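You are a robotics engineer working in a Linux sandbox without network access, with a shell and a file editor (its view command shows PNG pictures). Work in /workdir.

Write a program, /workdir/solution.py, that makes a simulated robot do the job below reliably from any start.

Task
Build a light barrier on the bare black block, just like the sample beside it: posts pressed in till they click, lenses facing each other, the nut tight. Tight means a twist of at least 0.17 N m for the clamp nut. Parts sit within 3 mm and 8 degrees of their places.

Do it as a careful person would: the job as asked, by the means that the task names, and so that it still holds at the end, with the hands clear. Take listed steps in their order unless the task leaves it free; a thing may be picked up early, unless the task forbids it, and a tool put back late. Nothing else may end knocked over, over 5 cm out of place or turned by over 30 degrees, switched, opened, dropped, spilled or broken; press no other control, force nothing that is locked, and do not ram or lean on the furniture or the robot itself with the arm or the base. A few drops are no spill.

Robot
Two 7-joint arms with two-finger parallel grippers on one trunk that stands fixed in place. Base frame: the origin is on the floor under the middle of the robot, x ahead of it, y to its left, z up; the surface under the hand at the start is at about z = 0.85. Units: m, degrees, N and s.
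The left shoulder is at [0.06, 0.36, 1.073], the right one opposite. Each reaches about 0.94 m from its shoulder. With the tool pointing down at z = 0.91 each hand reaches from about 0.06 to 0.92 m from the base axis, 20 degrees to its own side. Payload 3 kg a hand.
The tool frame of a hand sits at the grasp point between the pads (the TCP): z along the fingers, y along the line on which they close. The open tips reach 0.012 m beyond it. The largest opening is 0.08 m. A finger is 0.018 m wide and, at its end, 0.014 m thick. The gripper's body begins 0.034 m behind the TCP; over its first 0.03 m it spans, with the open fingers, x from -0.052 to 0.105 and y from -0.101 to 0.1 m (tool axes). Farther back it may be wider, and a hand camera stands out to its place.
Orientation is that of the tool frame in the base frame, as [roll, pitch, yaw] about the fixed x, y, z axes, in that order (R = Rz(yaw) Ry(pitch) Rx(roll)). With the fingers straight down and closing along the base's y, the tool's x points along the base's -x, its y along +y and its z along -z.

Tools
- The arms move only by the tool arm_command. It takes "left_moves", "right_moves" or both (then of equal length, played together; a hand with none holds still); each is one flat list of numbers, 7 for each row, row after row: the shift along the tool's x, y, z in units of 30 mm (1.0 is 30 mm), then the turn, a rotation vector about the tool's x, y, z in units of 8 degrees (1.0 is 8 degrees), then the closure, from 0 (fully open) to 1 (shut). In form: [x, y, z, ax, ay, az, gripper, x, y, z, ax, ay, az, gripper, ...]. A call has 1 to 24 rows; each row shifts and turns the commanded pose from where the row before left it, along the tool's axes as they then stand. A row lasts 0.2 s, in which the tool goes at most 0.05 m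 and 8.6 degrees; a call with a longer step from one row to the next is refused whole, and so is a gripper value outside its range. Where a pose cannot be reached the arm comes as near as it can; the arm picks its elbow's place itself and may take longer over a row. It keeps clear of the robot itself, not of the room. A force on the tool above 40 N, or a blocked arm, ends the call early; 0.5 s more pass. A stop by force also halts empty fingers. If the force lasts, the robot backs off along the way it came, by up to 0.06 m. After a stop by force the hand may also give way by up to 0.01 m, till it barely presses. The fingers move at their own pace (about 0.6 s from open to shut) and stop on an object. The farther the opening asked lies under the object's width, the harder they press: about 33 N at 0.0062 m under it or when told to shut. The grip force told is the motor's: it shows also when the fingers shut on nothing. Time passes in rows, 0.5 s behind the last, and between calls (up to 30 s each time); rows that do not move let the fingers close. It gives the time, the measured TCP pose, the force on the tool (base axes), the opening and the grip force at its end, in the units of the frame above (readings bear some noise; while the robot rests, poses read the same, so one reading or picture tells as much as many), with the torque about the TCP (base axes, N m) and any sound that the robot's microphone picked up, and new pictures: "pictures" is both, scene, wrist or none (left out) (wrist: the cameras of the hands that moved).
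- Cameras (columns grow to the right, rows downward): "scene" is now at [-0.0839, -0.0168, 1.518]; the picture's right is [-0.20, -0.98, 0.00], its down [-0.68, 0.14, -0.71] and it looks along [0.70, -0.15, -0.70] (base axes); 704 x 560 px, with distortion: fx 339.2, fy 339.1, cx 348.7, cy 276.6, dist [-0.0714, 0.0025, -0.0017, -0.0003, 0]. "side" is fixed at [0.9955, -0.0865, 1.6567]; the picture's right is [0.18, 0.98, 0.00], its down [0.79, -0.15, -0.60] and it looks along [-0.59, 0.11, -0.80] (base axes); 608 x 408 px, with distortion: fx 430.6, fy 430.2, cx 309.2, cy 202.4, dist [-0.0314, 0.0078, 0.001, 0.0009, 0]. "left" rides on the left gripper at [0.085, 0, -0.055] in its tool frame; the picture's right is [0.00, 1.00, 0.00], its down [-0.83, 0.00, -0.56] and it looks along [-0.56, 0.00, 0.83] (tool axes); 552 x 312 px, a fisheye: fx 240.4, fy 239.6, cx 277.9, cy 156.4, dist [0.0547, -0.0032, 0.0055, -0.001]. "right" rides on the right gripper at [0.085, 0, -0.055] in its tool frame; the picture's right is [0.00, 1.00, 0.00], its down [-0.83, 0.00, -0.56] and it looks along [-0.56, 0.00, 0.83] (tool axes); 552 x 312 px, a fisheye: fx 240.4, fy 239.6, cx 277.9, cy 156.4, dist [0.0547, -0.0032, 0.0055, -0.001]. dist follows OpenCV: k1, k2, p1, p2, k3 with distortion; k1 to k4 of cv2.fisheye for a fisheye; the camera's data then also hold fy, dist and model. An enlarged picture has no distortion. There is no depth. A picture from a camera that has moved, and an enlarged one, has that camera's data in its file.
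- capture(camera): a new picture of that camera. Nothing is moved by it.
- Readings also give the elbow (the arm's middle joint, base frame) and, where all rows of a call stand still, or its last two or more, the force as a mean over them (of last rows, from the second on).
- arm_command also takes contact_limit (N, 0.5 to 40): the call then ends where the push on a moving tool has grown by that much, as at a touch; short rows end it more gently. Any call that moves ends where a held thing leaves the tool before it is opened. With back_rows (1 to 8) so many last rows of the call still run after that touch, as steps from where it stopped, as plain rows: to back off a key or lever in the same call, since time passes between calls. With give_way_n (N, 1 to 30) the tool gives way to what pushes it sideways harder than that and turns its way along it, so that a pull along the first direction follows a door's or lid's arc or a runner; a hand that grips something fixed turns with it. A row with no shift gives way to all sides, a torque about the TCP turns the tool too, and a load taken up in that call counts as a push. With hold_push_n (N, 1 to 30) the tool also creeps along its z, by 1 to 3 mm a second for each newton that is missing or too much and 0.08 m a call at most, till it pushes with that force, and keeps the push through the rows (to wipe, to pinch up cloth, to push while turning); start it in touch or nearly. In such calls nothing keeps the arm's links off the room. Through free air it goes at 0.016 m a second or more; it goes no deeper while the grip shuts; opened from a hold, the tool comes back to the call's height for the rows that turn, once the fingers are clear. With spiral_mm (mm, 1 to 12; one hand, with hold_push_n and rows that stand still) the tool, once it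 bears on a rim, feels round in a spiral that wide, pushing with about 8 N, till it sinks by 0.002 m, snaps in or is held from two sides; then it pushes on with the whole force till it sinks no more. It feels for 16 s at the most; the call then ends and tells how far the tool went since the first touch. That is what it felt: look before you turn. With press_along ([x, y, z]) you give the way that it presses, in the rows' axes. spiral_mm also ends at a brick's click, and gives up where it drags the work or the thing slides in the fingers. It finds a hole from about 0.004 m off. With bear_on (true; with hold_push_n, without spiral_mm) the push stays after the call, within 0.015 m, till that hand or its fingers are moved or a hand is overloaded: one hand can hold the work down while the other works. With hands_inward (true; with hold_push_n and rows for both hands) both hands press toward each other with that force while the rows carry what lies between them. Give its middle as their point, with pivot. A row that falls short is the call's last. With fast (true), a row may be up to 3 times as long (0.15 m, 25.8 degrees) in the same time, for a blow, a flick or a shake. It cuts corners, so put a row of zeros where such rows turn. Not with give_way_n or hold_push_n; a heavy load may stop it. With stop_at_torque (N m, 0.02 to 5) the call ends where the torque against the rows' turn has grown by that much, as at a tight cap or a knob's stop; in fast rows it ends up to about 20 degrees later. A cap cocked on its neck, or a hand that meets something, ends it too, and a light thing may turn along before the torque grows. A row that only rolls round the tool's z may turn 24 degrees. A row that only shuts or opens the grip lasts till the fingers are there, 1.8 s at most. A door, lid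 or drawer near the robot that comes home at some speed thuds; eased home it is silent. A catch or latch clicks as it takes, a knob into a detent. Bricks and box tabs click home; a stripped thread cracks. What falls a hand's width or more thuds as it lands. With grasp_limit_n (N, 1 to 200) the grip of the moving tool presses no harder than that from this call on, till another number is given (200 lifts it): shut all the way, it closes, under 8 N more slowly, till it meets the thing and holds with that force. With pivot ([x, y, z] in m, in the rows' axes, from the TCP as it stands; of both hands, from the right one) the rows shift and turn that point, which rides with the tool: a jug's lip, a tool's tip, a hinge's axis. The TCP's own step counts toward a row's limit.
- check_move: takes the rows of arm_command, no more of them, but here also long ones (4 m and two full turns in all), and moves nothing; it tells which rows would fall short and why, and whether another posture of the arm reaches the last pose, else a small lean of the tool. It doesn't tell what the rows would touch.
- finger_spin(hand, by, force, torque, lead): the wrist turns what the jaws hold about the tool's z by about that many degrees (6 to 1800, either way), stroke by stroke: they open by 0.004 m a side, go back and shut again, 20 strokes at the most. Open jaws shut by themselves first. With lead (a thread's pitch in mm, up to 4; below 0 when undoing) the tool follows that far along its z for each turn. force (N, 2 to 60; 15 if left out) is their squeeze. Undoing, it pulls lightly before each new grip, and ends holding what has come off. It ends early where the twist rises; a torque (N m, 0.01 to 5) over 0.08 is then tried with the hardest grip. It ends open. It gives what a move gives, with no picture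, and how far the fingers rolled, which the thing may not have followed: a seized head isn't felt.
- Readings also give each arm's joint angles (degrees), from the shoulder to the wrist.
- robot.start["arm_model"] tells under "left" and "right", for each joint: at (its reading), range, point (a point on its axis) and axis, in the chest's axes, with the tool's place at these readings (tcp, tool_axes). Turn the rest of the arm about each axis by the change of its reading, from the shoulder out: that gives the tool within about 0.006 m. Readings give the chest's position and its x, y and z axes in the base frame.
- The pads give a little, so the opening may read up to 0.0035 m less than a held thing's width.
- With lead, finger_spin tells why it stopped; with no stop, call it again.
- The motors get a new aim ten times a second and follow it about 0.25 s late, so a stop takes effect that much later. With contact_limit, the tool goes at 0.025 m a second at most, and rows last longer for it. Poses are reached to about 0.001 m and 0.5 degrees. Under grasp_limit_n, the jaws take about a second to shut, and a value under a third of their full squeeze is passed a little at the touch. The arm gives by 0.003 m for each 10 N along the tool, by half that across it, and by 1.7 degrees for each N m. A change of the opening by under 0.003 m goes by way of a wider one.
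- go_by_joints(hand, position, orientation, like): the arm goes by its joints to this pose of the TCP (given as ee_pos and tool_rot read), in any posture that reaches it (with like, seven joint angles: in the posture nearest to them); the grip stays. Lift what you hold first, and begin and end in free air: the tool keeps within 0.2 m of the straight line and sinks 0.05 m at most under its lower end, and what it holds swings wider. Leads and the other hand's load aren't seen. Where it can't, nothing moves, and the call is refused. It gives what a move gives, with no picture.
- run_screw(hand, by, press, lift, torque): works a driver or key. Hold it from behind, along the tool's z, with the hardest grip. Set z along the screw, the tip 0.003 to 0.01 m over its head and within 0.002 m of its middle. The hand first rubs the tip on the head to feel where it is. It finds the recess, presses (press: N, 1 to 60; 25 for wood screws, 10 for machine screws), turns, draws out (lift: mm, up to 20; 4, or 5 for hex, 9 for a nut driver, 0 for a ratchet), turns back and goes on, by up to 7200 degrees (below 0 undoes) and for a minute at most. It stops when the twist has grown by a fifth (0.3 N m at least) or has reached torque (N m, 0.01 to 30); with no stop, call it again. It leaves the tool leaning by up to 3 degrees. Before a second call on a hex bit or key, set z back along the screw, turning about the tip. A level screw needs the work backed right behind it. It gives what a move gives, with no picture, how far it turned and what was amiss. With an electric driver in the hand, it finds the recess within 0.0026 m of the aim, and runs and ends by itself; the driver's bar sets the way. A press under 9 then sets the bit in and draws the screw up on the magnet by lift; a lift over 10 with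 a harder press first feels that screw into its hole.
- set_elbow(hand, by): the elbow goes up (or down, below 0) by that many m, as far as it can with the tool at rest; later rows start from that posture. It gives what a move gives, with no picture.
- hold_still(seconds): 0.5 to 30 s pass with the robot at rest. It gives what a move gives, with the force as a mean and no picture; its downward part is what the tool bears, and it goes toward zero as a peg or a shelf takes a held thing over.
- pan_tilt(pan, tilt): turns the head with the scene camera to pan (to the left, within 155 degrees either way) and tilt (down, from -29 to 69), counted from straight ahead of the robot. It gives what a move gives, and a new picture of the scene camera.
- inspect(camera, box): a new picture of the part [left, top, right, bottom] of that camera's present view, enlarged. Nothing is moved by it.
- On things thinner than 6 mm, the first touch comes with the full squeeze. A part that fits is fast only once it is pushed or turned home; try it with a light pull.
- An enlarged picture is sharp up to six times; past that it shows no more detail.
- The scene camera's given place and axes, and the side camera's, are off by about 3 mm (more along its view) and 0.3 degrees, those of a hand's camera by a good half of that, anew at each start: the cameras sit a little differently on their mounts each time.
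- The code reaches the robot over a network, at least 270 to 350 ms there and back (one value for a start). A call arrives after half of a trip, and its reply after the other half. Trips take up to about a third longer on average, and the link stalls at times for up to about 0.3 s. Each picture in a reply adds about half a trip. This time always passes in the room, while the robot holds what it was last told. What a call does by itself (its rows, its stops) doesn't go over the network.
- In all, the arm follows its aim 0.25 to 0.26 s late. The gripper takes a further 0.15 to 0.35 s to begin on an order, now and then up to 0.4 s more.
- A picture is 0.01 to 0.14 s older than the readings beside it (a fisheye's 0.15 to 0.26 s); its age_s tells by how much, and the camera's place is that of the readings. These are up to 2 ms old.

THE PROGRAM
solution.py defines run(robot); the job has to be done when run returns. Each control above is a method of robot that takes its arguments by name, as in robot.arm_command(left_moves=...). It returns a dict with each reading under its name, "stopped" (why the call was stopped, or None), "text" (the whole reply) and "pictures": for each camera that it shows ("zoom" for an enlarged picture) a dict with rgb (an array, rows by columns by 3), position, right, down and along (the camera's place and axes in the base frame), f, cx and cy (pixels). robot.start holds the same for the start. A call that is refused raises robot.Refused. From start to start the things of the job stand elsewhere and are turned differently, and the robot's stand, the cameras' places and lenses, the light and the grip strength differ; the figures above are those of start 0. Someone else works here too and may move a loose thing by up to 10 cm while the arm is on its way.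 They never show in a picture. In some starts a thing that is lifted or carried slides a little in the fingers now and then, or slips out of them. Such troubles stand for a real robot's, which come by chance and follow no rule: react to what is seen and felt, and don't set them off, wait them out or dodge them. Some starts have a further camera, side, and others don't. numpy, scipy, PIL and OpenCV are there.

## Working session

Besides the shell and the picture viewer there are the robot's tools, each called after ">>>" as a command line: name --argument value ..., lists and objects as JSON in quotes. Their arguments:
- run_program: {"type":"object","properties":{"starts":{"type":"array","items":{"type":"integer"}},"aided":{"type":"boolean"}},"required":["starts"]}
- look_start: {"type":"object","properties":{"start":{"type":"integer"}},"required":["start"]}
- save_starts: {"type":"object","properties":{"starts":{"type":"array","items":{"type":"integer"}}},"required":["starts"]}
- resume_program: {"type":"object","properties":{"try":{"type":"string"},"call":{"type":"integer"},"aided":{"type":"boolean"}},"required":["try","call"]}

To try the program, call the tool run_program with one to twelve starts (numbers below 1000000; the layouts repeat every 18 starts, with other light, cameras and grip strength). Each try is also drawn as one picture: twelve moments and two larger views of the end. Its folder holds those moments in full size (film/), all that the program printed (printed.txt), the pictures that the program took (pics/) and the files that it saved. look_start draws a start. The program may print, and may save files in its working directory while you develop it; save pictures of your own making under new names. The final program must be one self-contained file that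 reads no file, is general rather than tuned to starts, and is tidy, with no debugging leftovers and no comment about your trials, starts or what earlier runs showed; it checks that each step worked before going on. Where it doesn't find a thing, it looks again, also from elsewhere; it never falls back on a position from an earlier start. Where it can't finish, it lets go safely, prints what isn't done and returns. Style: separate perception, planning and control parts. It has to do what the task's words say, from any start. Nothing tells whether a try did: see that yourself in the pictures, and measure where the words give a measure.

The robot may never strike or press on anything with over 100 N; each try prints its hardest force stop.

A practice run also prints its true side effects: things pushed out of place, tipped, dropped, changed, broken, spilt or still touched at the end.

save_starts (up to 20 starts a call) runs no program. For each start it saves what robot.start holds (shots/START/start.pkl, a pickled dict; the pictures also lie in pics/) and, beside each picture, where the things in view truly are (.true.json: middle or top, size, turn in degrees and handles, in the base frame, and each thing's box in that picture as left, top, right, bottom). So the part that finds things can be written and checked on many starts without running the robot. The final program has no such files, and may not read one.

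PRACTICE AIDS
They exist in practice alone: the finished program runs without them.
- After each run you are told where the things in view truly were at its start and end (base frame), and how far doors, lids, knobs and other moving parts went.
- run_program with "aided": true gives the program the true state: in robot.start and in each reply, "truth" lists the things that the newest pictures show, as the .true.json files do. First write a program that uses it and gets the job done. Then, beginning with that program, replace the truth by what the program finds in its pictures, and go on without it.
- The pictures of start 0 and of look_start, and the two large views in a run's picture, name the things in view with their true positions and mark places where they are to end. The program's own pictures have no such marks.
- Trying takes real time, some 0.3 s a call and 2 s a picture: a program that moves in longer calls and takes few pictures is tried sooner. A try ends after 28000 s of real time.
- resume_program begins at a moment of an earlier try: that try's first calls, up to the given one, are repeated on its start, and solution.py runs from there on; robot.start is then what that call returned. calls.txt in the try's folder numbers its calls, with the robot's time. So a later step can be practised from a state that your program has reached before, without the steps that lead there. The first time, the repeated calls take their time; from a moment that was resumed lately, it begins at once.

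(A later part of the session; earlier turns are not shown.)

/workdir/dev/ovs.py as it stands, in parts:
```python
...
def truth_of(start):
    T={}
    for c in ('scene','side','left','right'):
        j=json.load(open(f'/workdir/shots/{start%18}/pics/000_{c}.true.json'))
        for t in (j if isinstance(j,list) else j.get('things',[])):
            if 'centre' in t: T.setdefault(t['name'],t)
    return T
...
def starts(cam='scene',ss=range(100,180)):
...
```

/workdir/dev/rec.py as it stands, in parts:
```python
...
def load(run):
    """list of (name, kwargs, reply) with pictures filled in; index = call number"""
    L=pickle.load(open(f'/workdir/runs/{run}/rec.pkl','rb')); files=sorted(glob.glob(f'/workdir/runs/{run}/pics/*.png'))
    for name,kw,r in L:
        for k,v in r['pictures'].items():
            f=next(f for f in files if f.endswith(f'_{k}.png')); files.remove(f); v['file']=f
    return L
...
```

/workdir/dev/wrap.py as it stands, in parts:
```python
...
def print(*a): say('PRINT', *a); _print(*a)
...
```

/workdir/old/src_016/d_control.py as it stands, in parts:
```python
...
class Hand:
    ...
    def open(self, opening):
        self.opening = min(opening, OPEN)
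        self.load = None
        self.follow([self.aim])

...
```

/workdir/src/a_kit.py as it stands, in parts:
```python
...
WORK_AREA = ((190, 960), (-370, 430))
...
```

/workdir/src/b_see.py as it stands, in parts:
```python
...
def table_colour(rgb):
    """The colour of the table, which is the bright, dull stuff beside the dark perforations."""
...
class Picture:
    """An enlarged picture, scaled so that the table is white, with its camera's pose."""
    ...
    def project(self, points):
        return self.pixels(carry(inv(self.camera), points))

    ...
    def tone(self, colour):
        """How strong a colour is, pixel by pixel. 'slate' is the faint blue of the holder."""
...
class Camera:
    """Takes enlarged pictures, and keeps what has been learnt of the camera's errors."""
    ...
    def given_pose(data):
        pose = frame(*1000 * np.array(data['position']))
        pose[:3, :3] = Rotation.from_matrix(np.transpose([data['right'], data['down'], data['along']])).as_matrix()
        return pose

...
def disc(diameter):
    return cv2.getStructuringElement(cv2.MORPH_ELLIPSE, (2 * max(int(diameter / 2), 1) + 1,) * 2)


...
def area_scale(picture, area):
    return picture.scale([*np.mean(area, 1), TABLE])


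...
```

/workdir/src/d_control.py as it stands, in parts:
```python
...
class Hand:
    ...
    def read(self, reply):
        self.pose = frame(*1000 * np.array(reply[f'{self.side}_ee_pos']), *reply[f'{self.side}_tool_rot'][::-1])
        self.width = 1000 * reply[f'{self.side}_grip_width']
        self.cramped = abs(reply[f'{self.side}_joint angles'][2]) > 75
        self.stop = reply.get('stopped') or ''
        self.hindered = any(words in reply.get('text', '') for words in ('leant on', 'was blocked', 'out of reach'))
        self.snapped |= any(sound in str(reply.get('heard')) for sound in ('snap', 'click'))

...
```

```bash
cd /workdir/dev; python3 - <<'E'
s=open('ovs.py').read()
s=s.replace("""    for c in ('scene','side','left','right'):
        j=json.load(open(f'/workdir/shots/{start%18}/pics/000_{c}.true.json'))""","""    for f in [f for k in sorted(os.listdir('/workdir/shots'),key=int) if int(k)%18==start%18 for f in glob.glob(f'/workdir/shots/{k}/pics/*.true.json')]:
        j=json.load(open(f))""")
open('ovs.py','w').write(s)
E
(timeout 570 python3 t_over.py starts 100 140 > /tmp/o1.txt 2>&1 &) ; timeout 570 python3 t_over.py real; sleep 20; cat /tmp/o1.txt
```

```text
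  0 | S 0.78/0.25 e  4 a  -2 | B 0.80/0.54 e  4 a   1 | H 0.71/0.64 e  1 a   0 ctl200 fh@[784. 221.]  
  1 | S 0.72/0.23 e  6 a  -3 | B 0.65/0.47 e  4 a   1 | H 0.74/0.64 e  6 a  -2 ctl218 fh@[796. 395.]  
  2 | S 0.79/0.26 e 11 a   1 | B 0.84/0.58 e 10 a   0 | H 0.75/0.64 e 10 a   0 ctl223 fh@[847. 320.]  
  3 | S 0.69/0.25 e  2 a   3 | B 0.80/0.47 e  0 a   1 | H 0.74/0.64 e  1 a   1 ctl207 fh@[793. 347.]  
  4 | S 0.78/0.26 e  5 a  -2 | B 0.76/0.53 e  7 a  -2 | H 0.73/0.63 e 10 a   0 ctl219 fh@[916. 296.]  
  5 | S 0.76/0.22 e  6 a   2 | B 0.79/0.54 e  9 a   2 | H 0.73/0.63 e 11 a   1 ctl229 fh@[802. 413.]  
  6 | S 0.74/0.31 e  5 a  -5 | B 0.71/0.53 e  6 a  -1 | H 0.75/0.67 e  4 a   3 ctl231 fh@[949. 227.]  
  7 | S 0.79/0.26 e  3 a  -3 | B 0.76/0.58 e  1 a  -1 | H 0.74/0.69 e  3 a   0 ctl230 fh@[943. 233.]  
  8 | S 0.71/0.23 e  6 a  -4 | B 0.67/0.48 e  9 a  -3 | H 0.76/0.63 e  7 a   0 ctl228 fh@[835. 407.]  
  9 | S 0.69/0.29 e  9 a  -0 | B 0.71/0.55 e  9 a   0 | H 0.78/0.62 e 10 a  -2 ctl248 fh@[706.  29.]  
 10 | S 0.72/0.24 e  4 a   2 | B 0.67/0.48 e  5 a   2 | H 0.73/0.64 e  5 a  -1 ctl220 fh@[883. 332.]  
 11 | S 0.80/0.25 e  3 a  -0 | B 0.92/0.54 e  5 a   1 | H 0.76/0.63 e  5 a   0 ctl207 fh@[811. 341.]  
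 12 | S 0.64/0.22 e  4 a  -4 | B 0.61/0.45 e  4 a  -3 | H 0.69/0.63 e  5 a  -1 ctl224 fh@[811. 392.]  
 13 | S 0.74/0.24 e  3 a  -2 | B 0.68/0.48 e  2 a   1 | H 0.76/0.64 e  2 a  -2 ctl208 fh@[811. 338.]  
 14 | S 0.66/0.25 e  9 a  -6 | B 0.55/0.45 e  9 a   1 | H 0.73/0.68 e 12 a  -1 ctl210 fh@[865. 242.]  
 15 | S 0.75/0.24 e  9 a   2 | B 0.71/0.46 e  7 a  -2 | H 0.77/0.63 e  8 a   2 ctl209 fh@[832. 326.]  
 16 | S 0.70/0.25 e  5 a  -7 | B 0.65/0.48 e  1 a   1 | H 0.76/0.64 e  3 a   2 ctl209 fh@[835. 308.]  
 17 | S 0.67/0.24 e  9 a  -4 | B 0.69/0.53 e 11 a  -1 | H 0.73/0.64 e 14 a  -1 ctl230 fh@[958. 248.]  
 18 | S 0.75/0.25 e  5 a  -2 | B 0.66/0.48 e  5 a   1 | H 0.75/0.67 e  7 a   0 ctl209 fh@[796. 230.]  
 19 | S 0.79/0.24 e  4 a  -3 | B 0.78/0.54 e  9 a   1 | H 0.73/0.63 e  9 a  -2 ctl235 fh@[805. 428.]  
 20 | S 0.79/0.25 e  5 a   1 | B 0.78/0.51 e  4 a   0 | H 0.73/0.61 e  6 a   0 ctl215 fh@[769. 380.]  
 21 | S 0.70/0.27 e  3 a  -2 | B 0.77/0.46 e  4 a   1 | H 0.77/0.64 e  4 a   1 ctl209 fh@[919. 230.]  
 22 | S 0.69/0.24 e  7 a  -2 | B 0.60/0.45 e  8 a  -2 | H 0.76/0.64 e 10 a   0 ctl222 fh@[877. 359.]  
 23 | S 0.72/0.23 e  3 a  -3 | B 0.69/0.49 e  4 a   2 | H 0.73/0.64 e  2 a   1 ctl226 fh@[796. 416.]  
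 24 | S 0.70/0.28 e  6 a  -5 | B 0.60/0.47 e  7 a  -1 | H 0.75/0.64 e  7 a   3 ctl234 fh@[928. 395.]  
 25 | S 0.74/0.25 e  8 a  -8 | B 0.69/0.54 e  3 a  -1 | H 0.74/0.64 e  4 a   0 ctl238 fh@[931. 368.]  
 26 | S 0.70/0.23 e  7 a  -4 | B 0.66/0.48 e  2 a  -3 | H 0.76/0.64 e  1 a   0 ctl222 fh@[814. 416.]  
 27 | S 0.73/0.27 e  4 a  -5 | B 0.84/0.58 e  4 a   0 | H 0.74/0.62 e  1 a  -2 ctl252 fh@[955. 428.]  
 28 | S 0.68/0.23 e  5 a   2 | B 0.76/0.54 e  7 a   2 | H 0.74/0.64 e  8 a  -1 ctl223 fh@[883. 326.]  
 29 | S 0.73/0.26 e  4 a  -0 | B 0.83/0.50 e  7 a   1 | H 0.76/0.63 e  5 a   0 ctl208 fh@[877. 272.]  
100 | S 0.64/0.21 e  4 a  -3 | B 0.51/0.39 e  6 a   2 | H 0.76/0.64 e  5 a  -6 ctl223 fh@[865. 251.]  
101 | S 0.65/0.22 e  1 a  -0 | B 0.66/0.42 e  1 a   1 | H 0.78/0.64 e  1 a   0 ctl207 fh@[769. 356.]  
102 | S 0.69/0.21 e  8 a  -4 | B 0.55/0.43 e  7 a   2 | H 0.76/0.62 e 10 a   4 ctl219 fh@[814. 407.]  
103 | S 0.62/0.18 e  7 a  -2 | B 0.48/0.35 e  7 a   1 | H 0.73/0.73 e410 a  88 ctl191 fh@[814. 233.] H 
104 | S 0.65/0.23 e  8 a  -6 | B 0.46/0.36 e  7 a   1 | H 0.73/0.65 e  7 a   9 ctl204 fh@[853. 248.]  
105 | S 0.76/0.20 e  6 a   2 | B 0.68/0.47 e  8 a  -2 | H 0.78/0.63 e  6 a   2 ctl204 fh@[826. 305.]  
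106 | S 0.66/0.25 e  6 a  -7 | B 0.57/0.41 e  9 a   1 | H 0.74/0.64 e 11 a   2 ctl208 fh@[838. 302.]  
107 | S 0.86/0.31 e  7 a  -4 | B 0.88/0.72 e  5 a  -1 | H 0.75/0.64 e  2 a  -1 ctl224 fh@[928. 368.]  
108 | S 0.71/0.28 e  3 a  -2 | B 0.62/0.45 e  3 a   1 | H 0.77/0.64 e  2 a   0 ctl207 fh@[763. 356.]  
109 | S 0.80/0.27 e  6 a  -3 | B 0.84/0.62 e  6 a  -4 | H 0.76/0.65 e 10 a  -2 ctl225 fh@[859. 374.]  
110 | S 0.64/0.22 e  5 a   1 | B 0.55/0.40 e  5 a   0 | H 0.76/0.62 e  6 a   5 ctl211 fh@[721. 404.]  
111 | S 0.68/0.22 e  8 a  -2 | B 0.67/0.44 e  4 a   1 | H 0.75/0.67 e  4 a   1 ctl190 fh@[835. 203.]  
112 | S 0.65/0.24 e  6 a  -7 | B 0.48/0.35 e  5 a  -2 | H 0.72/0.65 e  4 a   0 ctl211 fh@[916. 203.]  
113 | S 0.78/0.24 e  0 a  -3 | B 0.85/0.60 e  1 a   2 | H 0.79/0.66 e  2 a   1 ctl209 fh@[802. 311.]  
114 | S 0.62/0.25 e  6 a  -5 | B 0.42/0.34 e  5 a  -1 | H 0.74/0.63 e  4 a   3 ctl231 fh@[928. 362.]  
115 | S 0.70/0.25 e  5 a  -3 | B 0.55/0.45 e  2 a  -1 | H 0.75/0.64 e  4 a   0 ctl228 fh@[958. 341.]  
116 | S 0.61/0.20 e  4 a  -9 | B 0.45/0.33 e 10 a   2 | H 0.74/0.74 e371 a  75 ctl0 fh@[718. 407.] H 
117 | S 0.81/0.30 e  6 a  -5 | B 0.85/0.63 e  1 a   0 | H 0.76/0.63 e  3 a  -2 ctl242 fh@[952. 416.]  
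118 | S 0.62/0.20 e 15 a  -8 | B 0.43/0.35 e 11 a   2 | H 0.73/0.65 e 14 a  -1 ctl191 fh@[862. 236.]  
119 | S 0.82/0.26 e  2 a  -0 | B 0.98/0.69 e  2 a   1 | H 0.74/0.74 e340 a -85 ctl204 fh@[787. 224.] H 
120 | S 0.65/0.21 e  6 a  -4 | B 0.55/0.38 e  8 a   2 | H 0.76/0.66 e  5 a  -1 ctl0 fh@[886. 266.]  
121 | S 0.63/0.21 e  9 a  -2 | B 0.46/0.34 e  8 a   1 | H 0.77/0.66 e  5 a  -2 ctl208 fh@[790. 233.]  
122 | S 0.60/0.22 e  6 a  -1 | B 0.41/0.31 e  6 a   1 | H 0.70/0.64 e  7 a   9 ctl214 fh@[880. 242.]  
123 | S 0.82/0.25 e  3 a   2 | B 0.91/0.65 e  2 a  -2 | H 0.79/0.66 e  1 a   2 ctl207 fh@[775. 275.]  
124 | S 0.61/0.20 e  5 a  -7 | B 0.43/0.33 e  5 a   1 | H 0.76/0.64 e  6 a   2 ctl207 fh@[958. 200.]  
125 | S 0.60/0.25 e  9 a  -4 | B 0.43/0.33 e  5 a  -1 | H 0.80/0.66 e  9 a  -1 ctl231 fh@[916. 398.]  
126 | S 0.66/0.23 e  4 a  -2 | B 0.60/0.43 e  3 a   1 | H 0.72/0.70 e  4 a   0 ctl213 fh@[790. 227.]  
127 | S 0.82/0.26 e  3 a  -3 | B 0.90/0.63 e  2 a   1 | H 0.74/0.69 e  6 a  -2 ctl219 fh@[844. 275.]  
128 | S 0.64/0.18 e  8 a  -4 | B 0.53/0.34 e  7 a   0 | H 0.72/0.72 e272 a  70 ctl0 fh@[772. 284.] H 
129 | S 0.69/0.24 e  2 a  -2 | B 0.58/0.41 e  6 a   1 | H 0.71/0.63 e  5 a   1 ctl204 fh@[811. 317.]  
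```

```bash
cd /workdir/dev; pkill -f t_over.py; cat > t_lay.py <<'E'
from off import *
from ovs import *
rows=[]
for s,d in starts('scene',[int(a) for a in sys.argv[1:]]):
    T=truth_of(s); p=Picture(d,Camera.given_pose(d),table_colour(d['rgb']))
    print(s,table_colour(d['rgb']))
    c=p.project(np.array(T['barrier block']['centre'])*1e3).astype(int); sl=np.s_[max(c[1]-170,0):max(c[1]-170,0)+260,max(c[0]-220,0):max(c[0]-220,0)+440]
    scale=area_scale(p,WORK_AREA)
    tint = cv2.blur(p.tone('blue'), disc(3 * scale).shape)
    slate = np.clip((tint - 0.01) / 0.05, 0, 1) * (p.hsv[..., 1] < 0.27) * (p.tone('light') < 0.95)
    hue, saturation, value = p.hsv.transpose(2, 0, 1)
    panel = np.uint8((np.abs(hue - 205) < 25) & (saturation > 0.22) & (value > 0.2))
    light = p.tone('light')
    web = cv2.morphologyEx(light, cv2.MORPH_CLOSE, disc(9 * scale))
    perf=np.clip(cv2.blur(web - light, disc(16 * scale).shape)/web/0.1,0,1)
    g=lambda x:np.uint8(np.dstack([x]*3)*255)[sl]
    rows.append(np.hstack([np.uint8(np.clip(p.rgb*200,0,255))[...,::-1][sl],g(slate),g(panel),g(perf)]))
cv2.imwrite('/workdir/pics/a.png',np.vstack(rows))
E
python3 t_lay.py 116 119 120 128 125
```

```text
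116 [200.04 213.   190.54]
119 [196.45 211.   185.26]
120 [170.   185.65 170.1 ]
128 [190.   191.36 169.66]
125 [171.18 206.   202.46]
```

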